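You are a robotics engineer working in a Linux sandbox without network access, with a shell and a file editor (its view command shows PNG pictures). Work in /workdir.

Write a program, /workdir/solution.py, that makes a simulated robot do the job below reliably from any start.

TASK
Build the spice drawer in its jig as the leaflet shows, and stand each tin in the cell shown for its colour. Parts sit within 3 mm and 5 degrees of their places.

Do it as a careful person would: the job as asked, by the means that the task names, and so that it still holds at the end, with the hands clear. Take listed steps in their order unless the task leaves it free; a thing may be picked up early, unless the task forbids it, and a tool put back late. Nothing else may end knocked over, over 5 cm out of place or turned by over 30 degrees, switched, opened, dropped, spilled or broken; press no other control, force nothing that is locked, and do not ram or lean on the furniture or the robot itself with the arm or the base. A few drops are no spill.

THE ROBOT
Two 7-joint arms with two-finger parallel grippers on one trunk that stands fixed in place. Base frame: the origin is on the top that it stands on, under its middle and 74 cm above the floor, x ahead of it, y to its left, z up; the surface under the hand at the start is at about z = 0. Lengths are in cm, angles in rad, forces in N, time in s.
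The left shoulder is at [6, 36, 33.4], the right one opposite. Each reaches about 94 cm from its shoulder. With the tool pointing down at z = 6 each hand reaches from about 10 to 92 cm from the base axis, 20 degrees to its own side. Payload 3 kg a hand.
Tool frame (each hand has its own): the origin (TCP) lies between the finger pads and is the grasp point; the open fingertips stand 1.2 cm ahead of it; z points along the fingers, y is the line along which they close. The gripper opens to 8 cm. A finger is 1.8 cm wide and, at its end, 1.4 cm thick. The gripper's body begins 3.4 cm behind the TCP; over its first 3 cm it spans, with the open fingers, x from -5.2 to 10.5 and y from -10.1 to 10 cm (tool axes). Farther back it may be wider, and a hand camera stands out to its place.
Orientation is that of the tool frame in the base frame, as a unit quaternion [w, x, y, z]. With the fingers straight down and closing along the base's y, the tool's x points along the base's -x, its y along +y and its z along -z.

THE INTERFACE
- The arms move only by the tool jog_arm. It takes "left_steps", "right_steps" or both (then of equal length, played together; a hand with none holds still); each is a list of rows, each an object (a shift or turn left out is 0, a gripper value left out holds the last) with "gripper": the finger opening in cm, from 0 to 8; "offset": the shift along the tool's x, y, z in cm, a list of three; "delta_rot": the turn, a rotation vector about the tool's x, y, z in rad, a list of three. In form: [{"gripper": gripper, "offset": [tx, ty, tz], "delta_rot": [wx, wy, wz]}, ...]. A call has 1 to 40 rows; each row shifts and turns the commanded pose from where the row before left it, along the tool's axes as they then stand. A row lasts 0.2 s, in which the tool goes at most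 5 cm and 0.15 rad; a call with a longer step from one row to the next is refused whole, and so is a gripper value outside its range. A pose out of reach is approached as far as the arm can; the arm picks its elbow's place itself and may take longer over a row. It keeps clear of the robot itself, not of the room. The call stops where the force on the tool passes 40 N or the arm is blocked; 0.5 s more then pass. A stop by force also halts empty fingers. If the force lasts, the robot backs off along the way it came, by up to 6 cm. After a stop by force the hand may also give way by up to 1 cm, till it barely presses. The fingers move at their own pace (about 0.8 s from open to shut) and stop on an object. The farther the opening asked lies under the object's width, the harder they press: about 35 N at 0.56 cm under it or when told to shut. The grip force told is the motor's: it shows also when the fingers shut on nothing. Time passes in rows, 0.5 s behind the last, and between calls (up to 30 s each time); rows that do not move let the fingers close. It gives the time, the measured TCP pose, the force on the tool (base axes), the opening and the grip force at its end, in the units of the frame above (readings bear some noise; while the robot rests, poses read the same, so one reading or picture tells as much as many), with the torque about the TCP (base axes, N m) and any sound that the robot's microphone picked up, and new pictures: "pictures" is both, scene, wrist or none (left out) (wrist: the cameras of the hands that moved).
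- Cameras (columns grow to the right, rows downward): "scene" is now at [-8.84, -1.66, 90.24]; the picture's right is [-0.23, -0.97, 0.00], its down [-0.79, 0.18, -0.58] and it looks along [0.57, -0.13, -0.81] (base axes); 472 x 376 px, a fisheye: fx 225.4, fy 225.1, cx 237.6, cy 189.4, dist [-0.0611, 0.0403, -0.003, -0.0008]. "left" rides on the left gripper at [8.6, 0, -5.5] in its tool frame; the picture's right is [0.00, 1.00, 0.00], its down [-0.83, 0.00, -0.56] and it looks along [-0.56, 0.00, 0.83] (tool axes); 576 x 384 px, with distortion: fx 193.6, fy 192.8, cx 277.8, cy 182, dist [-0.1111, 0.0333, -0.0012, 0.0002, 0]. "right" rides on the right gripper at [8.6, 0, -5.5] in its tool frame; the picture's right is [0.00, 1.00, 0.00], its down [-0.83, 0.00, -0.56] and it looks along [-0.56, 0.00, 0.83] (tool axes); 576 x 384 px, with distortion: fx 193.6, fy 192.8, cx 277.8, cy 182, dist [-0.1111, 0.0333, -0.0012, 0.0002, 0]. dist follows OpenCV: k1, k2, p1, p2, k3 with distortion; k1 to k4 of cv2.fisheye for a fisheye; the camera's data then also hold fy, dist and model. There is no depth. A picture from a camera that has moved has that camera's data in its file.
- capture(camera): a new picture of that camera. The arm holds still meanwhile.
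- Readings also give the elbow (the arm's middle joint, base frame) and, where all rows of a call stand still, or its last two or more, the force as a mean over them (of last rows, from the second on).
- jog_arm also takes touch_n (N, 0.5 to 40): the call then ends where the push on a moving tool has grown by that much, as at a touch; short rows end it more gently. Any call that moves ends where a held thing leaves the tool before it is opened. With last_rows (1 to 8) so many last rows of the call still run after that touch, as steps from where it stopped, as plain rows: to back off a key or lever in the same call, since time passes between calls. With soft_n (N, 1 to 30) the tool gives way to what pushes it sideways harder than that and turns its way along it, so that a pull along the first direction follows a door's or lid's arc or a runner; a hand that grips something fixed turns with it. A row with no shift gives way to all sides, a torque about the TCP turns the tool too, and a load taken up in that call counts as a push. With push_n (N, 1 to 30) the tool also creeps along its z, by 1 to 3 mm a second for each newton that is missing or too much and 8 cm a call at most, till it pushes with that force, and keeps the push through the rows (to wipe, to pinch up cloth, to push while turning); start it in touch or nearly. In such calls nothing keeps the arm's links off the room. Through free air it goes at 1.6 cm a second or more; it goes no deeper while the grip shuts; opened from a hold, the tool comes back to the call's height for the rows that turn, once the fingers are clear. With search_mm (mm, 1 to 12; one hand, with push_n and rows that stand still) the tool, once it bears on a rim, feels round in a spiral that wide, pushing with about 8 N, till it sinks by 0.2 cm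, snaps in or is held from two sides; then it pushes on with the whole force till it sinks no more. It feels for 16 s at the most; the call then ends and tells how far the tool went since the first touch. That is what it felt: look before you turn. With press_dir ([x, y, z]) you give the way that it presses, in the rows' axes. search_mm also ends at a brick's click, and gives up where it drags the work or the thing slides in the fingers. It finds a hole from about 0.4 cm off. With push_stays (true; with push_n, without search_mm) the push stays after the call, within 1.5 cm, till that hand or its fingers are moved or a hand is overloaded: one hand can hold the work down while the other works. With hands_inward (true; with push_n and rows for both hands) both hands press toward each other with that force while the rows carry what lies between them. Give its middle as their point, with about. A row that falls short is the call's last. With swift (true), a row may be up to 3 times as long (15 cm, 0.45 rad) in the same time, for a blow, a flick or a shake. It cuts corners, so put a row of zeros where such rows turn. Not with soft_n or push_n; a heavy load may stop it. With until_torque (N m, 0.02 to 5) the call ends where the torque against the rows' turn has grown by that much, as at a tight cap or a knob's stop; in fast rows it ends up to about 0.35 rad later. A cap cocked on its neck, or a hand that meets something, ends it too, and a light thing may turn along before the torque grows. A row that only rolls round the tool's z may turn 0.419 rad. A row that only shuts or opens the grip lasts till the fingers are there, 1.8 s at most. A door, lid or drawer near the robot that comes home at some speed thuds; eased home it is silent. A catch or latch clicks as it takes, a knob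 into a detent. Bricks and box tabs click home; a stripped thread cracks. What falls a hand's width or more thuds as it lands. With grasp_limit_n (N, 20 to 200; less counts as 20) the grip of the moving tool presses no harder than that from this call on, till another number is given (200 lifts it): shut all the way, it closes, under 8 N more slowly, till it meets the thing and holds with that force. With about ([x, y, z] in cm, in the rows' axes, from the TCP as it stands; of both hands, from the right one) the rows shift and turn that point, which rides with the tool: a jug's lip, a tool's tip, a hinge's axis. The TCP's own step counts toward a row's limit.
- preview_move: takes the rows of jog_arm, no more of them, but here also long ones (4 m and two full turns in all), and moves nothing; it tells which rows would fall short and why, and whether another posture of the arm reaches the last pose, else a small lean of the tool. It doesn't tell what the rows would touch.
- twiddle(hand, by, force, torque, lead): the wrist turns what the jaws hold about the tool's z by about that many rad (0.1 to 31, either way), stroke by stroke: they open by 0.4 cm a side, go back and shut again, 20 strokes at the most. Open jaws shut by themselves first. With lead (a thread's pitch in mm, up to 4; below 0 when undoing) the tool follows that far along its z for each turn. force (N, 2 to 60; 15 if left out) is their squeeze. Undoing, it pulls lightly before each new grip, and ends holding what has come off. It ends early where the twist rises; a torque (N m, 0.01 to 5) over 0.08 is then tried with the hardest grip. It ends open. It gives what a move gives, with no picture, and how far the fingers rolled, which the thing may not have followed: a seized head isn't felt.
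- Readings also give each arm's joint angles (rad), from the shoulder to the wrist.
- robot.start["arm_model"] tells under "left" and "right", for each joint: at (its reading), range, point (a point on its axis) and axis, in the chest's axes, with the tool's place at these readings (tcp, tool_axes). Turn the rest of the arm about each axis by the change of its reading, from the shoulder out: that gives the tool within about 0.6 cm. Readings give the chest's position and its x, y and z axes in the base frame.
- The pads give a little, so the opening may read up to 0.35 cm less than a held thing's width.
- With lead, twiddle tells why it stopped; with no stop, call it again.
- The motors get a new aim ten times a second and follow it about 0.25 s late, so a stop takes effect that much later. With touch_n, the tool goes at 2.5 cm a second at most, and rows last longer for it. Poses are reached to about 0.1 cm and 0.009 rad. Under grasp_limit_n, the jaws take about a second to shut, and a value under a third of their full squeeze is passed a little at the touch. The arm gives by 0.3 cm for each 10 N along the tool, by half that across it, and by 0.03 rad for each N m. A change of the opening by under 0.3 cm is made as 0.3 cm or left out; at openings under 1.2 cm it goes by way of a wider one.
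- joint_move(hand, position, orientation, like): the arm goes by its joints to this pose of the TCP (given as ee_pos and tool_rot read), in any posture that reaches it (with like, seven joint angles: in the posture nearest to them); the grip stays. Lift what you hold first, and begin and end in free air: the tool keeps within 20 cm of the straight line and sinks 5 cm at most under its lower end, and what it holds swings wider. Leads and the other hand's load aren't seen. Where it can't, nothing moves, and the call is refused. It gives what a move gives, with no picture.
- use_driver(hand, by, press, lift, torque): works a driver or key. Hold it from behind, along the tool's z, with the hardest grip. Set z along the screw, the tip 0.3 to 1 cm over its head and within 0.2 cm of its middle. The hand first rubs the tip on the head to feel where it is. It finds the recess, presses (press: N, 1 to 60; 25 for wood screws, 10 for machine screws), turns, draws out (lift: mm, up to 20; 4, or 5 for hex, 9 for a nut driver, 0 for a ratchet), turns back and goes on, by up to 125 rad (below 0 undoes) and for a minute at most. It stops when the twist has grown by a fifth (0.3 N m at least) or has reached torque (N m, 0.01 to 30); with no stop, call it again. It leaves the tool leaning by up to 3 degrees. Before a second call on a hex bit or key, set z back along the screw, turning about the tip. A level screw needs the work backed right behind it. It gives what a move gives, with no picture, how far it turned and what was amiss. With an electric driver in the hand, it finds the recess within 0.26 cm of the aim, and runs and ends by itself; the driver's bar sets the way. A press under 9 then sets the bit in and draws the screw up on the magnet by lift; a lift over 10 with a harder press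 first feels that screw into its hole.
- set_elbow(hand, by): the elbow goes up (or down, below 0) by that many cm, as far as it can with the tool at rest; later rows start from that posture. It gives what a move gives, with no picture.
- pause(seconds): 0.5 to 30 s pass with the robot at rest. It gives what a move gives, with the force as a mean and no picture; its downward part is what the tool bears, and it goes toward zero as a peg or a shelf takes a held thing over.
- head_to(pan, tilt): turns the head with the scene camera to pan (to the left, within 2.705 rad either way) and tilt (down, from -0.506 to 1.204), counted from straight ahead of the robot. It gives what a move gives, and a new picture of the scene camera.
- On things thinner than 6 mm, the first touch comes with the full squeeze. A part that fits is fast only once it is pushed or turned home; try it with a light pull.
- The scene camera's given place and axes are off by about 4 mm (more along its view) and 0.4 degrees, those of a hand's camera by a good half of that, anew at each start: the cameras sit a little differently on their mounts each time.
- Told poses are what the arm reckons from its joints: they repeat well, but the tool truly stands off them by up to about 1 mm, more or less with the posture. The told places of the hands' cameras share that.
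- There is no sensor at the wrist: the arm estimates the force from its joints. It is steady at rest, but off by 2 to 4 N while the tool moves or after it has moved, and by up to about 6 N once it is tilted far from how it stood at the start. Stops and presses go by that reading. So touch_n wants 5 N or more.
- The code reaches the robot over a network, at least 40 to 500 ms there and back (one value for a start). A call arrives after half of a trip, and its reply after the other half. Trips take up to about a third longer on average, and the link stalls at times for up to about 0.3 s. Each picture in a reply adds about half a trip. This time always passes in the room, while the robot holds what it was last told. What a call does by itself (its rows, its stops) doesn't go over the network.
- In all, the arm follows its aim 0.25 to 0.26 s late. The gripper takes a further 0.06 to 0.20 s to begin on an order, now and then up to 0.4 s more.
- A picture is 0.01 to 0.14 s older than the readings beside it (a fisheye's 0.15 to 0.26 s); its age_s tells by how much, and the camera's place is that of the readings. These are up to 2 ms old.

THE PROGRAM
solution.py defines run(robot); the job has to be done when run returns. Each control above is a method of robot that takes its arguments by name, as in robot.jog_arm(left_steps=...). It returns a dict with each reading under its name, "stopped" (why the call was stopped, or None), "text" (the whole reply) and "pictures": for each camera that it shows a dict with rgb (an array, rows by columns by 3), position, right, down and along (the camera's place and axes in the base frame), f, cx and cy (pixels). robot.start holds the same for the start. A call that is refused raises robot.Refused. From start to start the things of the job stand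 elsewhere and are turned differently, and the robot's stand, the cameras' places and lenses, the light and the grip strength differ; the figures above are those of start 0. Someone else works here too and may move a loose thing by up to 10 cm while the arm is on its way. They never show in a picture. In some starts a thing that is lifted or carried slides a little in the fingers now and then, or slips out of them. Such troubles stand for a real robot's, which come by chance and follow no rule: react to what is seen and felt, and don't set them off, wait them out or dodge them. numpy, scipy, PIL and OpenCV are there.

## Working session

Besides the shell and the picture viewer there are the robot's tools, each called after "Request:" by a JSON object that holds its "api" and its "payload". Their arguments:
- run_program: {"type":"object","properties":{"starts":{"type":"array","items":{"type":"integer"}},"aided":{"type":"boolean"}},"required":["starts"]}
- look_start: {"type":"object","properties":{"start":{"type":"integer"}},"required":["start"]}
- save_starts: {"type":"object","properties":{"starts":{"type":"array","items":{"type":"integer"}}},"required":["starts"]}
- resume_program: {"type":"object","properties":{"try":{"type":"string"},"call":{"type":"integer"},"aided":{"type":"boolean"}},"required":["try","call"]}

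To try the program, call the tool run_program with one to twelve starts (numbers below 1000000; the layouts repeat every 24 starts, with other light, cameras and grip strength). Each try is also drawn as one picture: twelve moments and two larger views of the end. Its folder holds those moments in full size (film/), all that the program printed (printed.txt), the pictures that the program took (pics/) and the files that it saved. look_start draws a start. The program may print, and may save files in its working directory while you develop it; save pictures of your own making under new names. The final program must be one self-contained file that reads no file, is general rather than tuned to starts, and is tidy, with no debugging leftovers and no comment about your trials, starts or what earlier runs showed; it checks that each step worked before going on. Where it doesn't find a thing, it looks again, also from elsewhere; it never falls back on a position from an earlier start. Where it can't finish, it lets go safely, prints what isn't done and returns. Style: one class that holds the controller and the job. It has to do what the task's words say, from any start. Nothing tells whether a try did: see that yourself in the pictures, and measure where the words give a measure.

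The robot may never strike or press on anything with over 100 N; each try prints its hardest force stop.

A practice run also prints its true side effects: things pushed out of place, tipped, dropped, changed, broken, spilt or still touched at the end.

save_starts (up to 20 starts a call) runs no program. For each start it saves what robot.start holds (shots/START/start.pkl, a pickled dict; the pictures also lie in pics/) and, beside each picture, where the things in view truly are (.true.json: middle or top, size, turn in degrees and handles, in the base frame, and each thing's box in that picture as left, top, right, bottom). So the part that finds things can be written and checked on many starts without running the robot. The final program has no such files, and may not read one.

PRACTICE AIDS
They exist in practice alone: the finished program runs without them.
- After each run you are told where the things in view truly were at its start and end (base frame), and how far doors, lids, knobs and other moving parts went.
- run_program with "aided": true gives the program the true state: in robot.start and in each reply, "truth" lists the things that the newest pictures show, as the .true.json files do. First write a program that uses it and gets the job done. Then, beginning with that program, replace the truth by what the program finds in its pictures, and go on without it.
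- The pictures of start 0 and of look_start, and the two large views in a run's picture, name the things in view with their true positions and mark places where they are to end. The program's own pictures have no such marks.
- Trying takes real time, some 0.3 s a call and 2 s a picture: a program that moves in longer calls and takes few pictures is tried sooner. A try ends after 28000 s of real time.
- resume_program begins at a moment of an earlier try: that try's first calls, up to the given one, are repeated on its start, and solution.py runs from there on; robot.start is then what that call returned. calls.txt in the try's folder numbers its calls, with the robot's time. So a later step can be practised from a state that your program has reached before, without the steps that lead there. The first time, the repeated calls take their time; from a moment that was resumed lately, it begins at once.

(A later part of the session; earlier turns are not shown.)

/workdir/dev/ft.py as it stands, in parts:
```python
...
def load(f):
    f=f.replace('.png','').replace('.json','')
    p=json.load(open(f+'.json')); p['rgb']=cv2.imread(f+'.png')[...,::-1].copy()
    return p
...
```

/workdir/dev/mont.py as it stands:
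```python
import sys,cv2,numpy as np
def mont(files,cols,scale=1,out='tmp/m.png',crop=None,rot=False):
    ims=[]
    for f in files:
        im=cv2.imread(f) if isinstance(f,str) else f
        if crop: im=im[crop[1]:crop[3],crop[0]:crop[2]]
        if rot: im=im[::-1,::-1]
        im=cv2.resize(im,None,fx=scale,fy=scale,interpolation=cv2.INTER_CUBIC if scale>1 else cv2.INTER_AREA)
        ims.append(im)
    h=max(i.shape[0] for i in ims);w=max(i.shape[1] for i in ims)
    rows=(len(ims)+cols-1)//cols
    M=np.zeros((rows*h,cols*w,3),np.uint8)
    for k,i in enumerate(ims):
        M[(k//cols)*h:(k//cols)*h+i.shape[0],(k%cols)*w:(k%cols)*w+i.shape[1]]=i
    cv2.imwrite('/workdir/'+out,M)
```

```bash
cd /workdir && cat src/b_vision.py src/d_tins.py src/e_leaflet.py; cat dev/spy.py; cat dev/tt.sh
```

```text
# ---------------------------------------------------------------- shapes, and frames that carry them

def within(points, boxes):
    p = points[..., None, :]
    return ((p > boxes[:, :, 0]) & (p < boxes[:, :, 1])).all(-1).any(-1)


def merged_blocks(full, planes):
    """A few boxes that cover the full cells of a grid."""
    left, blocks = full.copy(), []
    while left.any():
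        low = np.argwhere(left)[0]
        high = low + 1
        for a in range(3):
            while high[a] < full.shape[a] and full[tuple(map(slice, low, high + np.eye(3, dtype=int)[a]))].all():
                high[a] += 1
        left[tuple(map(slice, low, high))] = False
        blocks.append([(planes[a][low[a]], planes[a][high[a]]) for a in range(3)])
    return np.array(blocks)


def make_shape(solids, cuts=(), vague=(), spacing=0.2):
    """Boxes (x0, x1, y0, y1, z0, z1) less some cuts: the solid blocks, and points along the edges.

    Tiny edges, and those inside the vague boxes, are only roughly known and are left out."""
    solids, cuts, vague = (np.sort(np.array(b, float).reshape(-1, 3, 2)) for b in (solids, cuts, vague))
    planes = [np.unique(np.r_[solids, cuts][:, a].round(3)) for a in range(3)]
    centres = np.stack(np.meshgrid(*[(p[1:] + p[:-1]) / 2 for p in planes], indexing='ij'), -1)
    full = within(centres, solids) & ~within(centres, cuts)
    points, axes, lines = [], [], []
    for a in range(3):
        b, c = (a + 1) % 3, (a + 2) % 3
        cells = np.pad(full, 1).transpose(a, b, c)[1:-1]
        corner = cells[:, 1:, 1:] ^ cells[:, :-1, 1:] ^ cells[:, 1:, :-1] ^ cells[:, :-1, :-1]
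        for j, k in zip(*np.nonzero(corner.any(0))):
            for low, high in planes[a][np.flatnonzero(np.diff(np.r_[0, corner[:, j, k], 0]))].reshape(-1, 2):
                p = np.empty((max(3, int((high - low) / spacing) - 1), 3))
                p[:, a] = np.linspace(low, high, len(p) + 2)[1:-1]
                p[:, b], p[:, c] = planes[b][j], planes[c][k]
                p = p[~within(p, vague) & (high - low > 0.2)]
                points.append(p)
                axes.append(np.tile(np.eye(3)[a], (len(p), 1)))
                lines.append(np.full(len(p), len(lines)))
    points, axes, lines = map(np.concatenate, (points, axes, lines))
    return Record(blocks=merged_blocks(full, planes), points=points, axes=axes, lines=lines)


def crosswise(shape):
    """The shape without the edges that run along its x."""
    keep = np.abs(shape.axes[:, 0]) < 0.9
    return Record(blocks=shape.blocks, points=shape.points[keep], axes=shape.axes[keep], lines=shape.lines[keep])


def make_play(sigma=0.0):
    """How far a frame stands off its supposed pose (shift, turn), and how far it may."""
    return Record(off=np.zeros(6), sigma=np.zeros(6) + sigma)


def make_frame(local, parent=None, play=None, shape=None):
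    return Record(local=local, parent=parent, play=play or make_play(), shape=shape)


def relative(frame):
    return frame.local @ pose(frame.play.off[:3], frame.play.off[3:])


def world(frame):
    return world(frame.parent) @ relative(frame) if frame.parent else relative(frame)


def rebase(frame, sigma=None):
    """Take the frame's present pose as its supposed one."""
    frame.local, frame.play.off = relative(frame), np.zeros(6)
    if sigma is not None:
        frame.play.sigma = np.zeros(6) + sigma


def chain(frame):
    return [frame] + chain(frame.parent) if frame else []


def hides(body, eye, points):
    """Which of the points the body hides from the eye."""
    back = inverse(world(body))
    eye = carry(back, eye)
    way = carry(back, points) - eye
    way[np.abs(way) < 1e-9] = 1e-9
    slabs = (body.shape.blocks + [0.01, -0.01] - eye[:, None]) / way[:, None, :, None]
    enter, leave = slabs.min(-1).max(-1), slabs.max(-1).min(-1)
    return ((enter < leave) & (leave > 0) & (enter < 1)).any(1)


# ---------------------------------------------------------------- pictures

def told_pose(picture):
    T = pose(picture['position'])
    T[:3, :3] = Rotation.from_matrix(np.c_[picture['right'], picture['down'], picture['along']]).as_matrix()
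    return T


def make_view(picture, camera, tool=None):
    """A picture with its camera's frame, the bodies to match in it, and the screens that only stand in the way."""
    return Record(rgb=picture['rgb'].astype(np.float32), camera=camera, tool=tool, bodies=[],
                  screens=[tool] if tool else [], fisheye=picture.get('model') == 'fisheye',
                  focal=np.array([picture['f'], picture.get('fy', picture['f'])]),
                  centre=np.array([picture['cx'], picture['cy']]), dist=np.array(picture['dist'], float))


def eye_of(view):
    return world(view.camera)[:3, 3]


def project(view, points):
    x, y, z = np.moveaxis(carry(inverse(world(view.camera)), points), -1, 0)
    if view.fisheye:
        r = np.hypot(x, y) + 1e-9
        angle = np.minimum(np.arctan2(r, z), 1.5)
        gain = angle * np.polyval(np.r_[view.dist[::-1], 1], angle ** 2) / r
        return np.stack([x * gain, y * gain], -1) * view.focal + view.centre
    k1, k2, p1, p2, k3 = view.dist
    z = np.maximum(z, 0.2 * np.hypot(x, y) + 1e-6)
    x, y = x / z, y / z
    r2 = x * x + y * y
    gain = 1 + r2 * (k1 + r2 * (k2 + r2 * k3))
    return np.stack([x * gain + 2 * p1 * x * y + p2 * (r2 + 2 * x * x),
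                     y * gain + 2 * p2 * x * y + p1 * (r2 + 2 * y * y)], -1) * view.focal + view.centre


def sample(image, pixels):
    """The image's values at an array of pixel places."""
    flat = pixels.reshape(-1, 2).astype(np.float32)
    grid = np.pad(flat, ((0, 1024 - len(flat) % 1024), (0, 0))).reshape(-1, 1024, 2)
    values = cv2.remap(image, grid, None, cv2.INTER_LINEAR, borderMode=cv2.BORDER_REPLICATE)
    return values.reshape(-1, image.shape[2])[:len(flat)].reshape(*pixels.shape[:-1], image.shape[2])


def in_picture(view, pixels):
    inside = ((pixels > 4) & (pixels < np.array(view.rgb.shape[1::-1]) - 5)).all(-1)
    if view.fisheye:
        inside &= np.linalg.norm((pixels - view.centre) / view.focal, axis=-1) < 0.98
    return inside


def sees(view, points):
    seen, eye = in_picture(view, project(view, points)), eye_of(view)
    for body in view.bodies + view.screens:
        seen[seen] = ~hides(body, eye, points[seen])
    return seen


def edge_normals(view, points, axes):
    """Where edge points lie in the picture, and the direction across the edge there."""
    pixels = project(view, points)
    along = project(view, points + 0.01 * axes) - pixels
    along /= np.linalg.norm(along, axis=-1, keepdims=True) + 1e-12
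    return pixels, along[..., ::-1] * [1, -1]


def visible_edges(view, gap=2.5, pitch=5):
    """For each body the edge points in sight that no like edge runs close to: points, directions, line numbers."""
    found = []
    for body in view.bodies:
        T = world(body)
        points, axes = carry(T, body.shape.points), body.shape.axes @ T[:3, :3].T
        rays = points - eye_of(view)
        broadside = np.abs((rays * axes).sum(1)) < 0.96 * np.linalg.norm(rays, axis=1)
        index = np.flatnonzero(sees(view, points) & broadside)
        found.append((index, *edge_normals(view, points[index], axes[index])))
    pixels, normals = (np.concatenate([f[i] for f in found]) for i in (1, 2))
    i, j = cKDTree(pixels).query_pairs(gap + 2.5, output_type='ndarray').T
    apart = np.abs(((pixels[j] - pixels[i]) * normals[i]).sum(1))
    close = (apart > 0.7) & (apart < gap) & (np.abs((normals[i] * normals[j]).sum(1)) > 0.9)
    alone = ~np.isin(np.arange(len(pixels)), np.r_[i[close], j[close]])
    edges = []
    for body, (index, pixels, _) in zip(view.bodies, found):
        keep, alone = alone[:len(index)], alone[len(index):]
        cells = np.c_[body.shape.lines[index], pixels // pitch][keep]
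        index = index[keep][np.unique(cells, axis=0, return_index=True)[1]]
        edges.append((body.shape.points[index], body.shape.axes[index], body.shape.lines[index]))
    return edges


def snap(view, pixels, normals, reach):
    """The offset along each normal to the likeliest colour step, and how far to trust it (0 to 1)."""
    steps = np.arange(-reach - 3, reach + 3.01, 0.5)
    normals = normals[:, None, None]
    across = pixels[:, None, None] + normals * steps[:, None, None]
    strip = sample(view.rgb, across + normals[..., ::-1] * [1, -1] * np.array([[-1.5], [0], [1.5]])).mean(2)
    slope = 2 * np.linalg.norm(gaussian_filter1d(strip, 1.6, axis=1, order=1, mode='nearest'), axis=-1)
    clear = slope / (0.025 * strip.mean((1, 2)) + 1.5)[:, None]
    peak = (slope >= np.roll(slope, 1, 1)) & (slope >= np.roll(slope, -1, 1)) & (np.abs(steps) <= reach)
    best = (peak * np.sqrt(clear) * np.exp(-(steps / reach) ** 2)).argmax(1).clip(1, len(steps) - 2)
    row = np.arange(len(pixels))
    before, top, after = (slope[row, best + k] for k in (-1, 0, 1))
    offset = steps[best] + 0.25 * ((after - before) / np.maximum(2 * top - before - after, 1e-6)).clip(-1, 1)
    return offset, peak[row, best] * ((clear[row, best] - 0.6) / 2).clip(0, 1)


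def slopes_of(view, blur):
    """The picture's colour gradients, in units of what just shows as an edge."""
    image = cv2.GaussianBlur(view.rgb, (0, 0), blur)
    unit = (0.025 * cv2.GaussianBlur(image.mean(-1), (0, 0), 3) + 1.5)[..., None] * 8 / max(blur, 1)
    return [cv2.Sobel(image, cv2.CV_32F, a, 1 - a) / unit for a in (1, 0)]


def support(view, points, axes, slopes):
    """For each edge point whether the picture shows an edge there that runs its way (1) or across it (-1)."""
    pixels, normals = edge_normals(view, points, axes)
    du, dv = (sample(s, pixels) for s in slopes)
    across = np.linalg.norm(du * normals[..., :1] + dv * normals[..., 1:], axis=-1)
    along = np.linalg.norm(du * normals[..., 1:] - dv * normals[..., :1], axis=-1)
    return in_picture(view, pixels) * (across - along) / (np.hypot(across, along) + 1)


def grid(*ranges):
    return np.stack(np.meshgrid(*ranges, indexing='ij'), -1).reshape(-1, len(ranges)).astype(float)


def span(half, step):
    return np.arange(-round(half / step), round(half / step) + 1) * step


def search(views, body, offsets, blur=1.3, handle=None, sigma=1000.0):
    """Move the body, by its own frame or one that carries it, by that one of the offsets (shift, turn) at which its
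    edges show best. Offsets beyond sigma need clear evidence."""
    handle = handle or body
    T, turns = world(handle), Rotation.from_rotvec(offsets[:, 3:]).as_matrix().transpose(0, 2, 1)
    inner, total = inverse(T) @ world(body), -0.4 * np.log1p(((offsets / sigma) ** 2).sum(1))
    for view in views:
        points, axes, lines = next(e for b, e in zip(view.bodies, visible_edges(view, 1, 7)) if b is body)
        points, axes, slopes = carry(inner, points), axes @ inner[:3, :3].T, slopes_of(view, blur)
        for part in np.array_split(np.arange(len(offsets)), 1 + len(offsets) * len(points) // 300000):
            total[part] += support(view, carry(T, points @ turns[part] + offsets[part, None, :3]),
                                   axes @ turns[part] @ T[:3, :3].T, slopes) @ np.bincount(lines)[lines] ** -0.5
    best = offsets[total.argmax()]
    rebase(handle)
    handle.local = handle.local @ pose(best[:3], best[3:])


def fit(views, plays, reaches=(4, 3, 2)):
    """Adjust the plays till the bodies' edges lie on those in the views. Leaves each body's share of found edges."""
    plays = list({id(play): play for play in plays}.values())
    slots = {id(play): slice(6 * k, 6 * k + 6) for k, play in enumerate(plays)}
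    prior = np.concatenate([np.maximum(play.sigma, 1e-6) for play in plays]) ** -2.0
    for reach in reaches:
        matches = []
        for view in views:
            for body, (points, axes, lines) in zip(view.bodies, visible_edges(view)):
                body.hits = []
                if len(points):
                    T = world(body)
                    pixels, normals = edge_normals(view, carry(T, points), axes @ T[:3, :3].T)
                    offset, trust = snap(view, pixels, normals, reach)
                    crowd = 1 + np.bincount(lines)[lines] / 6
                    matches.append((view, body, points, pixels + normals * offset[:, None], normals, trust, crowd))
        for last in (False, False, True):
            H, g = np.diag(prior), -prior * np.concatenate([play.off for play in plays])
            for view, body, points, goals, normals, trust, crowd in matches:
                points = carry(world(body), points)
                pixels = project(view, points)
                miss = ((goals - pixels) * normals).sum(1)
                rate = ((project(view, points + 0.001 * np.eye(3)[:, None]) - pixels) * normals).sum(-1).T / 0.001
                J = np.zeros((len(points), len(prior)))
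                for sign, frames in ((1, chain(body)), (-1, chain(view.camera))):
                    for frame in (f for f in frames if id(f.play) in slots):
                        T = world(frame)
                        J[:, slots[id(frame.play)]] += sign * np.c_[
                            rate @ T[:3, :3] @ pose(turn=-frame.play.off[3:])[:3, :3],
                            np.cross(points - T[:3, 3], rate) @ T[:3, :3]]
                weight = 2 * trust / crowd / (1 + (miss / (0.35 * reach)) ** 2)
                H += J.T @ (J * weight[:, None])
                g += J.T @ (weight * miss)
                if last:
                    body.hits.extend((np.abs(miss) < 1.2) & (trust > 0.15))
            step = np.linalg.solve(H, g)
            for play in plays:
                play.off += step[slots[id(play)]]
    spread = np.sqrt(np.diag(np.linalg.inv(H)))
    for play in plays:
        play.error = spread[slots[id(play)]]


def found_share(*bodies):
    hits = [hit for body in bodies for hit in body.hits]
    return sum(hits) / max(len(hits), 15)


# ---------------------------------------------------------------- tins

TIN_TOP, TIN_RADIUS, CAP_RADIUS = 6.9, 2.3, 1.9


def ring(radius, z, angles):
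    return np.c_[radius * np.cos(angles), radius * np.sin(angles), np.full(len(angles), z)]


def tin_shape(step):
    """The edges that a tin shows to an eye in the direction of its x: rims, neck ring and outline."""
    points, axes = [], []
    for radius, z, half in ((CAP_RADIUS - 0.03, TIN_TOP, 3.1), (TIN_RADIUS, 0, 1.0)):
        for angles in np.array_split(span(half, step / radius), round(half * 1.3)):
            points.append(ring(radius, z, angles))
            axes.append(ring(1, 0, angles + np.pi / 2))
    for radius, z, half in ((TIN_RADIUS, 2.5, 1.9), (CAP_RADIUS, 6.05, 0.5)):
        for y in (-radius, radius):
            points.append(grid([0], [y], z + span(half, step)))
            axes.append(np.tile([0, 0, 1.0], (len(points[-1]), 1)))
    blocks = [[(-r * a, r * a), (-r * b, r * b), (0.05, top)] for r, top in ((TIN_RADIUS, 4.7), (CAP_RADIUS, 6.85))
              for a, b in ((0.88, 0.35), (0.35, 0.88), (0.67, 0.67))]
    lines = np.repeat(np.arange(len(points)), [len(p) for p in points])
    return Record(points=np.concatenate(points), axes=np.concatenate(axes), lines=lines, blocks=np.array(blocks))


TIN, ROUGH_TIN = tin_shape(0.2), tin_shape(0.9)
TIN_SURFACE = np.concatenate([ring(radius, z, span(3, 0.3)) for radius, z in (
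    (TIN_RADIUS, 3.5), (TIN_RADIUS, 4.8), (CAP_RADIUS, 6), (CAP_RADIUS, TIN_TOP), (0.8, TIN_TOP))])


def facing(view, tin):
    """The tin as a body for this view."""
    x, y, _ = carry(inverse(world(tin)), eye_of(view))
    return make_frame(pose(turn=(0, 0, np.arctan2(y, x))), tin, shape=TIN)


def turned_to(eye, feet, vectors):
    """Vectors of the tin's shape, turned as the eye sees them on a tin at each of these feet."""
    way = eye[:2] - feet[:, :2]
    c, s = (way / np.linalg.norm(way, axis=1, keepdims=True).clip(1e-6)).T[:, :, None]
    x, y, z = vectors.T
    return np.stack([c * x - s * y, s * x + c * y, z + 0 * c], -1)


def tin_scores(view, feet):
    """How well a tin standing at each foot point would suit the picture; nan where its cap is out of sight."""
    eye, slopes = eye_of(view), slopes_of(view, 1.0)
    seen = np.flatnonzero(np.all([sees(view, feet + p) for p in ring(2, TIN_TOP, np.arange(4) * np.pi / 2)], 0))
    scores = np.full(len(feet), np.nan)
    rim = ROUGH_TIN.points[:, 2] == TIN_TOP
    for part in np.array_split(seen, 1 + len(seen) // 8000):
        points = turned_to(eye, feet[part], ROUGH_TIN.points) + feet[part, None]
        shown = support(view, points, turned_to(eye, feet[part], ROUGH_TIN.axes), slopes)
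        slant = (np.linalg.norm(eye[:2] - feet[part, :2], axis=1) / (eye[2] - 3) * 1.5).clip(0, 1) / 2
        scores[part] = shown[:, rim].mean(1) * (1 - slant) + shown[:, ~rim].mean(1) * slant
    return scores



def tin_map(views, xs, ys):
    """A grid of foot points, and how well a tin at each would suit all these views."""
    feet = grid(xs, ys, [0])
    scores = np.array([tin_scores(view, feet) for view in views]).reshape(len(views), len(xs), len(ys))
    seen = ~np.isnan(scores)
    scores = maximum_filter(np.nan_to_num(scores), (1, 3, 3))
    return feet, cv2.GaussianBlur(((scores * seen).sum(0) + 0.15) / (seen.sum(0) + 1), (0, 0), 0.7).ravel()


def peaks(feet, scores, count):
    """The best few foot points, no two closer than tins can stand, with their scores."""
    scores, found = scores.copy(), []
    for _ in range(count):
        found.append((feet[scores.argmax()], scores.max()))
        scores[np.linalg.norm(feet - found[-1][0], axis=1) < 4.4] = -1
    return found


def tin_colour(view, tin):
    """The median colour of the unlabelled bands of a tin's side, or nan where too little of them shows."""
    angles = span(0.8, 0.1)
    points = carry(world(facing(view, tin)), np.concatenate(
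        [ring(TIN_RADIUS + 0.05, z, angles) for z in (0.6, 3.9, 4.2)] + [ring(CAP_RADIUS + 0.05, 6.1, angles)]))
    points = points[sees(view, points)]
    return np.median(sample(view.rgb, project(view, points)), 0) if len(points) > 25 else np.full(3, np.nan)


# ---------------------------------------------------------------- the leaflet
# It leans back behind the jig. Its last panel shows the drawer from above, a coloured disc in each cell.

PAGE = make_shape([(0, 0.2, -21.1, 21.1, 0.35, 30.9)], spacing=0.5)
PAGE_LEAN = 0.52
PANEL = np.array([0, -10.1, 5.2])
CELLS = [(x, y) for x in (14.3, 8.3) for y in (12, 6, 0, -6, -12)]


def disc_colours(view, page):
    """The colour that the panel shows in each cell, sampled where the grid of discs is most colourful."""
    discs = PANEL + [(0, 0.273 * y, 0.28 * (x - 8.4)) for x, y in CELLS]
    spots = grid([0], span(0.9, 0.06), span(1.1, 0.06))[:, None, None] + discs[:, None] + ring(0.3, 0, range(6))[:, ::-1]
    colours = sample(view.rgb, project(view, carry(world(page), spots))).mean(2)
    logs = np.log(colours + 12)
    return colours[(logs - logs.mean(2, keepdims=True)).var(1).sum(1).argmax()]


def tints(colours):
    """From the colours of some things in some views (nan if unseen): their tints, free of each view's cast."""
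    logs = np.log(np.array(colours, float) + 12)
    casts = np.zeros((len(logs), 1, 3))
    for _ in range(10):
        own = np.nanmean(logs - casts, 0)
        casts = np.nanmean(logs - own, 1, keepdims=True)
    own -= own.mean(0)
    light = own.mean(1, keepdims=True)
    return np.c_[(own - light) / (np.std(own - light) + 0.01), 0.5 * light / (np.std(light) + 0.1)]


# ---- development wrapper
import pickle, traceback, time as _time, sys as _sys
np.set_printoptions(precision=2, suppress=True, linewidth=200)
class Spy:
    def __init__(s, robot):
        s.r = robot; s.start = robot.start; s.Refused = robot.Refused; s.log = []; s.n = 0; s.truth = None
    def __getattr__(s, name):
        def call(**kw):
            s.n += 1
            try: r = getattr(s.r, name)(**kw)
            except s.Refused as e:
                s.log.append((name, kw, str(e))); print('  REFUSED', name, e); raise
            s.log.append((name, kw, r))
            if 'truth' in r: s.truth = r['truth']
            if name == 'preview_move' and 'fall short' in r['text']: print('  #%d preview' % s.n, r['text'][:200])
            if r.get('stopped'):
                h = 'left' if 'left_steps' in kw else 'right'
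                print('  #%d STOP' % s.n, r['stopped'][:110], r.get(h + '_ee_pos'), r.get(h + '_wrist_force'))
            if 'sound' in r['text'] or 'heard' in r['text']: print('  #%d SOUND' % s.n, [l for l in r['text'].split('\n') if 'sound' in l or 'heard' in l])
            return r
        return call
def trace(job, spy):
    def wrap_(name, after):
        f = getattr(job, name)
        def g(*a, **k):
            r = f(*a, **k)
            try: after(r, *a, **k)
            except Exception: traceback.print_exc(file=_sys.stdout)
            return r
        setattr(job, name, g)
    def off(f): return np.r_[f.play.off[:3], 100 * f.play.off[3:]]
    def vec(T): return np.r_[T[:3, 3], 100 * turn_of(T)]
    def mnt(h): return vec(inverse(h.told) @ relative(h.mount))
    def truth(p):
        if not spy.truth: return ''
        t = min(spy.truth, key=lambda t: np.linalg.norm(np.array(t['centre'][:2]) - p[:2]))
        return 'T %s %s y%s t%s %s' % (t['name'][:7], t['centre'], t['yaw'], t['tilt'], t['foot_top_z'])
    H = {
     'survey': lambda r: print('#%d survey jig' % spy.n, world(job.jig)[:2, 3], '%.4f' % yaw_of(world(job.jig)), 'page', world(job.page.parent)[:2, 3], 'L', mnt(job.left), 'R', mnt(job.right), '\n   tins', *[world(t.frame)[:2, 3].round(1) for t in job.tins]),
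     'sight_racked': lambda r, b, *a: print('#%d ==' % spy.n, b.name, 'racked', world(b.frame)[:3, 3], off(b.frame), 'share %.2f' % found_share(b.frame), truth(world(b.frame)[:3, 3])),
     'sight_held': lambda r, h, V, B: print('  #%d held' % spy.n, len(V), off(h.load.frame)[[0, 2, 4]], 'mnt', off(h.mount)[:3], 'jig', off(job.jig), 'sh %.2f %.2f' % (r, found_share(*B)), 'tcp', job.tool(h)[:3, 3],
          *(['miss', vec(inverse(job.slot_pose(h.load)) @ world(V[-1].bodies[-1]))] if hasattr(h.load, 'seated') and B else [])),
     'sits_fast': lambda r, b, v: print('     #%d slip %s sh %.2f' % (spy.n, r, found_share(*v.bodies)), vec(relative(chain(v.bodies[0])[-2]))[[0, 2, 4]], 'tcp', job.tool(job.left)[:3, 3], '' if r else '!!'),
     'insert': lambda r, b, n: print('  #%d INSERT' % spy.n, b.name, n, r),
     'enter': lambda r, b, e, n, V: print('  #%d ENTER' % spy.n, b.name, e, n, r, job.now['left_wrist_force']),
     'press_home': lambda r, b: print('  #%d seated' % spy.n, b.name, truth(world(b.frame)[:3, 3]), 't', job.now['time_s']),
    }
    for k, v in H.items():
        if hasattr(job, k): wrap_(k, v)
def run(robot):
    import contextlib, io
    live = not isinstance(robot, Spy); spy = Spy(robot) if live else robot
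    job = Job(spy); trace(job, spy); t0 = _time.process_time(); globals()['JOB'] = job
    out = open('trace.txt', 'w', buffering=1) if live else _sys.stdout
    last = ''
    with contextlib.redirect_stdout(out):
        try: globals().get('script', Job.run)(job)
        except Exception as e: traceback.print_exc(file=_sys.stdout); last = repr(e)
    print('END', sum(t.done for t in job.boards), sum(t.done for t in job.tins), 'cpu %.0f' % (_time.process_time() - t0), last)
    if live:
        for name, kw, r in spy.log:
            if isinstance(r, dict):
                for p in r.get('pictures', {}).values(): p['rgb'] = cv2.imencode('.png', p['rgb'])[1]
        pickle.dump((robot.start, spy.log), open('log.pkl', 'wb'))
#!/bin/bash
# brief trace
grep -h "INSERT.*False\|ENTER.*False\|STOP\|SOUND\|REFUSED\|preview\|Error\|!!" "$@" | sed 's/the force on the tool changed by as much as was asked; the commanded pose now l*i*/touch/; s/stopped in //; s/(left hand)/L/; s/(right hand)/R/' | cut -c1-170
```

```bash
cd /workdir && ls runs | tail -30; sed -n 1,400p runs/018_start17/trace.txt | cut -c1-170 | sed -n 40,140p
```

```text
012_start0
012_start1
012_start14
012_start15
012_start17
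012_start18
012_start20
012_start5
012_start7
012_start8
012_start9
013_start0
013_start17
013_start6
013_start8
014_start0
014_start6
014_start8
015_start13
015_start6
016_start0
016_start6
016_start8
017_start0
017_start6
017_start8
018_start17
018_start5
018_start6
018_start7
  #129 held 1 [0.03 0.04 0.02] mnt [ 0.17 -0.01  0.  ] jig [-0.04  0.12  0.01  0.07  0.1   0.72] sh 0.96 0.00 tcp [33.88 22.17  5.18]
     #133 slip False sh 0.94 [ 0.   -0.15 -3.43] tcp [ 33.94 -18.29  14.  ] !!
  #133 ENTER right side 8.2 [0.33 0.  ] False [0.1, 1.2, -0.6]
  #133 INSERT right side (0.08, 0) False
  #137 STOP stopped in row 27 (left hand): the force on the tool changed by as much as was asked; the commanded pose now l [33.76, 22.16, 5.16] [0.4, 0.6, -0.9]
#143 == right side racked [34.67 22.08  0.59] [-0.   -0.05 -0.03 -0.61  0.   -0.17] share 0.94 T drawer  [34.5, 22.2, 3.2] y0.0 t180 [0.6, 5.8]
  #147 held 1 [ 0.02 -0.    0.01] mnt [ 0.17 -0.   -0.  ] jig [-0.04  0.12  0.01  0.07  0.1   0.72] sh 0.95 0.00 tcp [33.67 22.11  5.18]
     #151 slip False sh 0.96 [ 0.13 -0.27 -4.19] tcp [ 34.04 -18.32  13.95] !!
  #151 ENTER right side 8.2 [0.17 0.  ] False [1.1, -0.6, 0.4]
  #151 INSERT right side (-0.08, 0) False
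  #155 STOP stopped in row 23 (left hand): the force on the tool changed by as much as was asked; the commanded pose now l [33.76, 22.01, 6.34] [0.8, 0.3, -0.7]
#161 == right side racked [34.91 22.13  0.59] [-0.   -0.05 -0.03 -0.21 -0.   -0.62] share 0.83 T drawer  [34.8, 22.2, 3.2] y0.0 t180 [0.6, 5.8]
  #165 held 1 [ 0.05 -0.02  0.01] mnt [ 0.17 -0.   -0.01] jig [-0.04  0.12  0.01  0.07  0.1   0.72] sh 0.95 0.00 tcp [33.94 22.14  5.17]
     #169 slip False sh 0.98 [ 0.08 -0.26 -4.38] tcp [ 34.14 -18.32  13.98] !!
  #169 ENTER right side 8.2 [0.25 0.08] False [0.7, 0.7, 0.7]
  #169 INSERT right side (0, 0.08) False
  #173 STOP stopped in row 27 (left hand): the force on the tool changed by as much as was asked; the commanded pose now l [33.95, 22.15, 5.21] [1.2, 0.2, -1.3]
#179 == right side racked [34.89 22.1   0.59] [-0.03 -0.03 -0.03 -0.39  0.   -0.39] share 0.94 T drawer  [34.8, 22.2, 3.2] y0.0 t180 [0.6, 5.8]
  #183 held 1 [0.05 0.05 0.03] mnt [ 0.17 -0.01  0.  ] jig [-0.04  0.12  0.01  0.07  0.1   0.72] sh 0.93 0.00 tcp [33.91 22.11  5.2 ]
     #187 slip False sh 0.88 [-0.02 -0.14 -3.94] tcp [ 34.06 -18.35  13.79] !!
  #187 ENTER right side 8.2 [ 0.25 -0.08] False [-0.6, 0.0, 0.1]
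  #187 INSERT right side (0, -0.08) False
Traceback (most recent call last):
  File "solution.py", line 1133, in run
    try: globals().get('script', Job.run)(job)
         ~~~~~~~~~~~~~~~~~~~~~~~~~~~~~~~~^^^^^
  File "solution.py", line 1070, in run
    self.mount_board(board)
    ~~~~~~~~~~~~~~~~^^^^^^^
  File "solution.py", line 1063, in mount_board
    raise RuntimeError(f'the {board.name} does not go into its slots')
RuntimeError: the right side does not go into its slots
```

```bash
cd /workdir && sed -n 1,42p runs/018_start17/trace.txt | cut -c1-190; echo; cat runs/018_start5/trace.txt | cut -c1-200 | tail -40; dev/tt.sh runs/018_start6/trace.txt runs/018_start7/trace.txt
```

```text
#40 survey jig [25.03 -3.24] 0.0024 page [48.78 -3.32] L [ 0.08  0.06 -0.2   0.06 -0.12  0.21] R [ 0.1   0.28  0.04 -0.25  0.1   0.29] 
   tins [  0.4 -11.5] [ 22.9 -47. ] [ 11.3 -21.2] [ 22.7 -28.7] [ 36.6 -28.9] [ 52.1 -39.9] [ 40.3 -41. ] [12.6  9.1] [ 51.3 -31.7] [ 29.3 -36.9]
#44 == left side racked [32.25 18.3   0.59] [ 0.03  0.02 -0.01  0.59  0.   -0.13] share 0.95 T drawer  [32.1, 18.5, 3.2] y0.0 t0 [0.6, 5.8]
  #48 held 1 [0.04 0.01 0.01] mnt [ 0.2 -0.  -0. ] jig [0. 0. 0. 0. 0. 0.] sh 0.78 0.00 tcp [31.25 18.35  5.16]
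     #52 slip True sh 0.99 [-0.03 -0.01 -2.21] tcp [33.82 12.01 13.94] 
  #52 held 1 [ 0.03 -0.02 -0.01] mnt [ 0.2  -0.   -0.02] jig [ 0.12  0.18 -0.02  0.15 -0.03  0.15] sh 0.86 0.99 tcp [33.82 12.01 13.94] miss [ 0.19 -0.25  8.52 -0.21 -0.05 -0.3 ]
     #54 slip True sh 0.87 [-0.01  0.   -0.8 ] tcp [33.94 12.32 13.15] 
  #54 held 2 [ 0.04 -0.03 -0.03] mnt [ 0.2  -0.01 -0.01] jig [ 0.14  0.19  0.01  0.24 -0.03  0.3 ] sh 0.86 0.96 tcp [33.94 12.32 13.15] miss [ 0.29  0.03  7.7  -0.25 -0.05 -0.51]
     #56 slip True sh 0.85 [-0.01  0.   -0.85] tcp [33.85 12.22 13.23] 
  #56 held 3 [ 0.05 -0.04 -0.06] mnt [ 0.2  -0.01 -0.01] jig [ 0.14  0.2   0.02  0.3  -0.02  0.36] sh 0.94 0.96 tcp [33.85 12.22 13.23] miss [ 0.23 -0.02  7.74  0.47 -0.53  0.29]
     #58 slip True sh 0.95 [-0.02 -0.01 -2.28] tcp [33.91 12.28 12.01] 
  #58 ENTER left side 8.2 [0.25 0.  ] True [0.3, 0.9, -0.6]
     #60 slip True sh 0.91 [0.02 0.01 0.6 ] tcp [33.86 12.3   8.69] 
  #60 held 1 [0.03 0.   0.02] mnt [ 0.2  -0.02 -0.  ] jig [0.17 0.15 0.03 0.22 0.14 0.32] sh 0.91 0.94 tcp [33.86 12.3   8.69] miss [ 0.17  0.06  3.24  0.46 -0.39  0.37]
     #62 slip True sh 0.90 [0.03 0.02 0.8 ] tcp [33.67 12.23  8.72] 
  #62 held 2 [0.02 0.02 0.04] mnt [ 0.21 -0.01 -0.01] jig [0.18 0.14 0.01 0.23 0.1  0.49] sh 0.92 0.93 tcp [33.67 12.23  8.72] miss [ 0.   -0.04  3.29 -0.22 -0.01 -0.14]
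     #64 slip True sh 0.96 [-0.    0.02  0.69] tcp [33.65 12.24  7.45] 
  #64 ENTER left side 3.7 [-0.02  0.  ] True [0.8, 0.6, -1.5]
  #65 INSERT left side (0, 0) True
  #70 STOP stopped in row 15 (left hand): the force on the tool changed by as much as was asked; the commanded pose now l [33.62, 12.25, 7.22] [-0.2, 0.6, 0.1]
  #71 seated left side T drawer  [34.5, 12.3, 3.4] y0.0 t0 [0.8, 6.0] t 122.4
#75 == right side racked [32.22 22.13  0.65] [ 0.04 -0.02 -0.01 -0.47  0.   -0.4 ] share 0.96 T drawer  [32.1, 22.2, 3.2] y0.0 t180 [0.6, 5.8]
#85 == right side racked [35.19 22.2   0.62] [-0.03 -0.02 -0.03  0.04  0.   -0.33] share 0.92 T drawer  [35.1, 22.2, 3.2] y0.0 t180 [0.6, 5.8]
  #89 held 1 [ 0.04 -0.01  0.01] mnt [ 0.17 -0.   -0.  ] jig [0.18 0.14 0.01 0.23 0.1  0.49] sh 0.96 0.00 tcp [34.14 22.23  5.16]
     #93 slip True sh 0.95 [-0.05  0.   -1.1 ] tcp [ 34.08 -18.38  13.94] 
  #93 held 1 [ 0.04 -0.01  0.03] mnt [ 0.18  0.   -0.  ] jig [-0.05  0.13 -0.01  0.06  0.04  0.7 ] sh 0.96 0.84 tcp [ 34.08 -18.38  13.94] miss [ 0.43 -0.03  8.57  0.24 -0.01 -0.68]
     #95 slip True sh 0.92 [-0.02  0.01 -0.14] tcp [ 33.92 -18.35  13.17] 
  #95 held 2 [ 0.05 -0.02  0.03] mnt [ 0.18 -0.   -0.  ] jig [-0.04  0.12  0.01  0.07  0.1   0.72] sh 0.97 0.86 tcp [ 33.92 -18.35  13.17] miss [ 0.26 -0.01  7.8   0.2  -0.03  0.17]
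     #97 slip False sh 0.95 [ 0.09 -0.28 -4.31] tcp [ 33.91 -18.3   11.82] !!
  #97 ENTER right side 8.2 [0.25 0.  ] False [1.3, 0.4, 0.4]
  #97 INSERT right side (0, 0) False
  #101 STOP stopped in row 27 (left hand): the force on the tool changed by as much as was asked; the commanded pose now l [33.96, 22.21, 5.17] [1.4, -0.5, 0.2]
#107 == right side racked [35.06 22.13  0.59] [-0.05 -0.01 -0.03 -0.38  0.   -0.14] share 0.98 T drawer  [34.9, 22.2, 3.2] y0.0 t180 [0.6, 5.8]
  #111 held 1 [-0.03  0.03  0.  ] mnt [ 0.17 -0.    0.01] jig [-0.04  0.12  0.01  0.07  0.1   0.72] sh 0.96 0.00 tcp [34.07 22.14  5.18]
  #112 STOP stopped in row 1 (left hand): the force on the tool passed its limit at 40 N (the readings are from after the  [34.07, 22.15, 5.19] [0.1, -0.4, 1.7]
     #115 slip False sh 0.94 [ 0.09 -0.27 -4.33] tcp [ 34.12 -18.36  13.87] !!
  #115 ENTER right side 8.2 [0.25 0.  ] False [0.8, 0.1, -1.2]
  #115 INSERT right side (0, 0) False
#125 == right side racked [34.82 22.13  0.59] [ 0.01 -0.05 -0.03 -0.52  0.   -0.15] share 0.93 T drawer  [34.7, 22.2, 3.2] y0.0 t180 [0.6, 5.8]
  #129 held 1 [0.03 0.04 0.02] mnt [ 0.17 -0.01  0.  ] jig [-0.04  0.12  0.01  0.07  0.1   0.72] sh 0.96 0.00 tcp [33.88 22.17  5.18]
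     #133 slip False sh 0.94 [ 0.   -0.15 -3.43] tcp [ 33.94 -18.29  14.  ] !!
  #133 ENTER right side 8.2 [0.33 0.  ] False [0.1, 1.2, -0.6]

  #62 held 3 [ 0.05  0.   -0.04] mnt [-0.1  -0.   -0.01] jig [ 0.04 -0.06 -0.01  0.12 -0.06  0.04] sh 0.89 0.94 tcp [38.49 17.3   8.71] miss [-0.   -0.08  3.25 -0.38  0.38 -0.24]
     #64 slip True sh 0.85 [-0.    0.   -0.42] tcp [38.45 17.33  8.7 ] 
  #64 held 4 [ 0.05  0.   -0.03] mnt [-0.09 -0.   -0.01] jig [ 0.05 -0.04 -0.04  0.06 -0.15  0.23] sh 0.88 0.87 tcp [38.45 17.33  8.7 ] miss [ 0.01 -0.03  3.29  0.61 -0.32 -0.38]
     #66 slip True sh 0.95 [-0.05  0.03 -0.28] tcp [38.43 17.36  7.45] 
  #66 ENTER left side 3.7 [-0.02  0.  ] True [1.2, -1.0, 1.1]
  #67 INSERT left side (0, 0) True
  #72 STOP stopped in row 15 (left hand): the force on the tool changed by as much as was asked; the commanded pose now l [38.44, 17.38, 7.26] [1.4, -1.8, 0.7]
  #73 seated left side T drawer  [39.5, 17.4, 3.4] y0.0 t0 [0.8, 6.0] t 151.6
#77 == right side racked [37.03 27.18  0.57] [-0.02 -0.04 -0.02 -0.03  0.   -0.37] share 0.93 T drawer  [37.1, 27.2, 3.2] y0.0 t180 [0.6, 5.8]
  #81 held 1 [0.08 0.03 0.06] mnt [-0.12 -0.01 -0.  ] jig [ 0.05 -0.04 -0.04  0.06 -0.15  0.23] sh 0.97 0.00 tcp [36.08 27.19  5.18]
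  #82 STOP stopped in row 4 (left hand): the held thing left the tool; the commanded pose is now the measured one [36.07, 27.2, 9.82] [0.9, -1.0, 0.1]
     #85 slip False sh 0.20 [ 0.13 -0.12  3.37] tcp [ 38.78 -13.24  13.89] !!
  #85 ENTER right side 8.2 [0.25 0.  ] False [2.0, -0.1, 0.5]
  #85 INSERT right side (0, 0) False
  #89 STOP stopped in row 21 (left hand): the force on the tool changed by as much as was asked; the commanded pose now l [36.15, 27.24, 7.01] [0.7, -0.2, 3.0]
#95 == right side racked [36.97 27.16  0.56] [-0.01 -0.01 -0.02 -0.32  0.   -0.41] share 0.97 T drawer  [37.0, 27.2, 3.2] y0.0 t180 [0.6, 5.8]
  #99 held 1 [0.05 0.02 0.04] mnt [-0.12 -0.01 -0.  ] jig [ 0.05 -0.04 -0.04  0.06 -0.15  0.23] sh 0.98 0.00 tcp [35.96 27.17  5.18]
  #102 STOP stopped in row 11 (left hand): the held thing left the tool; the commanded pose is now the measured one [42.27, 0.96, 15.04] [0.9, 0.4, 1.1]
  #102 SOUND ['heard: thud']
Traceback (most recent call last):
  File "solution.py", line 1133, in run
    try: globals().get('script', Job.run)(job)
         ~~~~~~~~~~~~~~~~~~~~~~~~~~~~~~~~^^^^^
  File "solution.py", line 1070, in run
    self.mount_board(board)
    ~~~~~~~~~~~~~~~~^^^^^^^
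  File "solution.py", line 1055, in mount_board
    if self.insert(board, nudge):
       ~~~~~~~~~~~^^^^^^^^^^^^^^
  File "solution.py", line 1102, in g
    r = f(*a, **k)
  File "solution.py", line 1013, in insert
    self.travel(hand, hover, 15)
    ~~~~~~~~~~~^^^^^^^^^^^^^^^^^
  File "solution.py", line 718, in travel
    self.follow(hand, goal, height)
    ~~~~~~~~~~~^^^^^^^^^^^^^^^^^^^^
  File "solution.py", line 724, in follow
    raise RuntimeError(f'the {hand.name} arm was stopped on its way')
RuntimeError: the left arm was stopped on its way
  #68 STOP row 15 L: touch [38.81, 12.35, 7.25] [-0.7, -0.4, 0.3]
  #101 STOP row 15 L: touch [38.76, -18.38, 7.24] [-0.9, -0.1, 0.9]
  #126 STOP row 15 L: touch [47.71, -3.11, 7.25] [-0.3, -1.7, 0.6]
     #145 slip False sh 0.95 [0.12 0.01 3.36] tcp [41.27 -3.33  8.02] !!
  #145 ENTER rear long divider 6.0 [0 0] False [-0.8, 0.1, 0.5]
  #145 INSERT rear long divider (0, 0) False
  #156 STOP row 15 L: touch [38.76, 12.26, 7.24] [-0.4, -1.2, -0.4]
  #162 STOP row 15 L: touch [38.71, -18.39, 7.26] [-1.3, -0.1, -0.7]
  #187 STOP row 15 L: touch [41.41, -3.12, 5.67] [-1.0, -1.7, 0.9]
  #212 STOP row 15 L: touch [35.41, -3.1, 5.65] [-0.2, -1.1, 0.0]
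  #241 STOP row 15 L: touch [43.01, -12.09, 5.67] [-0.8, -0.7, 1.1]
  #270 STOP row 15 L: touch [43.01, -6.18, 5.65] [0.0, -0.4, 1.4]
  #311 STOP row 15 L: touch [42.95, -0.1, 5.63] [-0.2, 0.8, 1.5]
  #352 STOP row 15 L: touch [42.93, 5.9, 5.64] [-1.8, -0.7, 0.9]
  #71 STOP row 14 L: touch [38.51, 42.31, 7.24] [0.7, 1.2, -0.8]
  #100 STOP row 15 L: touch [38.48, 11.76, 7.21] [1.3, -1.0, 1.3]
  #125 STOP row 15 L: touch [47.59, 26.7, 7.23] [0.8, 1.6, 0.7]
  #152 STOP row 15 L: touch [41.37, 26.78, 5.63] [1.8, -0.3, 2.9]
  #181 STOP row 14 L: touch [35.25, 26.84, 5.62] [2.2, 0.1, 2.3]
  #212 STOP row 15 L: touch [42.74, 17.99, 5.63] [0.6, 1.4, 2.9]
  #241 STOP row 15 L: touch [42.69, 23.96, 5.62] [1.1, -0.5, 1.9]
  #270 STOP row 15 L: touch [42.83, 30.03, 5.65] [-0.2, 0.9, 1.7]
  #299 STOP row 15 L: touch [42.74, 36.09, 5.66] [-0.6, 1.1, 4.0]
```

```bash
cd /workdir && cat dev/sh.py | head -30; python - <<'E'
import pickle
s,log=pickle.load(open('runs/018_start5/log.pkl','rb'))
for i in list(range(44,50))+list(range(78,86))+list(range(96,len(log)+1)):
    n,kw,r=log[i-1]
    if isinstance(r,dict) and 'left_width' in r: print(i,n,len(kw.get('left_steps',[])),r['time_s'],r['left_ee_pos'],r['left_width'],r['left_grasp_force'],r['stopped'])
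print(log[-1][2]['text'])
E
python dev/sh.py 018_start17 1.3 2 111 115 95 97
```

```text
"""python dev/sh.py RUN scale cols call call ... : montage of raw pictures by call number"""
import sys,pickle,cv2,numpy as np; sys.path.insert(0,'/workdir/dev')
from mont import mont
st,log=pickle.load(open(f'/workdir/runs/{sys.argv[1]}/log.pkl','rb')); ims=[]
for k in sys.argv[4:]:
    for cam,p in log[int(k)-1][2]['pictures'].items():
        im=cv2.imdecode(p['rgb'],1)[...,::-1]
        im=np.ascontiguousarray(im if cam=='scene' else im[::-1,::-1])
        cv2.putText(im,k,(5,20),0,.6,(0,255,255),2); ims.append(im)
mont(ims,int(sys.argv[3]),float(sys.argv[2]))
45 jog_arm 1 103.9 [36.03, 23.64, 7.43] 2.56 0.1 None
46 jog_arm 5 105.8 [36.07, 23.6, 5.22] 2.56 0.2 None
47 jog_arm 1 107.3 [36.06, 23.57, 5.22] 1.2 23.5 None
49 jog_arm 5 109.9 [35.98, 23.58, 11.99] 1.2 23.5 None
78 jog_arm 1 157.6 [36.02, 27.18, 7.52] 2.6 0.1 None
79 jog_arm 5 159.5 [36.09, 27.18, 5.16] 2.6 0.0 None
80 jog_arm 1 161.0 [36.08, 27.19, 5.18] 1.2 23.9 None
82 jog_arm 5 163.2 [36.07, 27.2, 9.82] 0.0 19.0 stopped in row 4 (left hand): the held thing left the tool; the commanded pose is now the measured one
84 jog_arm 17 168.1 [38.78, -13.24, 13.89] 0.0 18.6 None
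96 jog_arm 1 189.6 [35.96, 27.19, 7.49] 2.72 0.1 None
97 jog_arm 5 191.5 [35.97, 27.17, 5.2] 2.72 0.0 None
98 jog_arm 1 193.0 [35.96, 27.17, 5.18] 1.2 24.5 None
100 jog_arm 5 195.7 [35.94, 27.21, 11.99] 1.2 23.5 None
102 jog_arm 16 199.2 [42.27, 0.96, 15.04] 0.0 18.8 stopped in row 11 (left hand): the held thing left the tool; the commanded pose is now the measured one
time_s: 199.2
left_ee_pos: [42.27, 0.96, 15.04]
left_tool_rot: [0.0, -0.002, 1.0, 0.001]
left_wrist_force: [0.9, 0.4, 1.1]
left_torque: [0.14, 0.14, 0.09]
left_width: 0.0
left_grasp_force: 18.8
left_joint angles: [0.332, 0.188, 0.428, 2.381, -0.141, 0.595, 0.874]
left_elbow: [17.49, 28.4, 62.97]
right_ee_pos: [29.88, -61.97, 35.17]
right_tool_rot: [0.001, 0.249, 0.969, 0.0]
right_wrist_force: [-1.2, -0.7, -0.9]
right_torque: [-0.06, -0.24, 0.01]
right_width: 0.0
right_grasp_force: 19.0
right_joint angles: [-0.382, -0.684, -0.393, 2.609, -0.264, 1.19, -0.091]
right_elbow: [-8.17, -33.71, 62.71]
left joints allow a turn about the tool's z of: [5.061, -1.222]
chest position: [-0.01, -0.01, 33.41]
chest axes: [[1.0, -0.0001, 0.0], [0.0001, 1.0, 0.0], [0.0, 0.0, 1.0]]
head pan, tilt: [0.058, 0.913]
heard: thud
stopped in row 11 (left hand): the held thing left the tool; the commanded pose is now the measured one
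```

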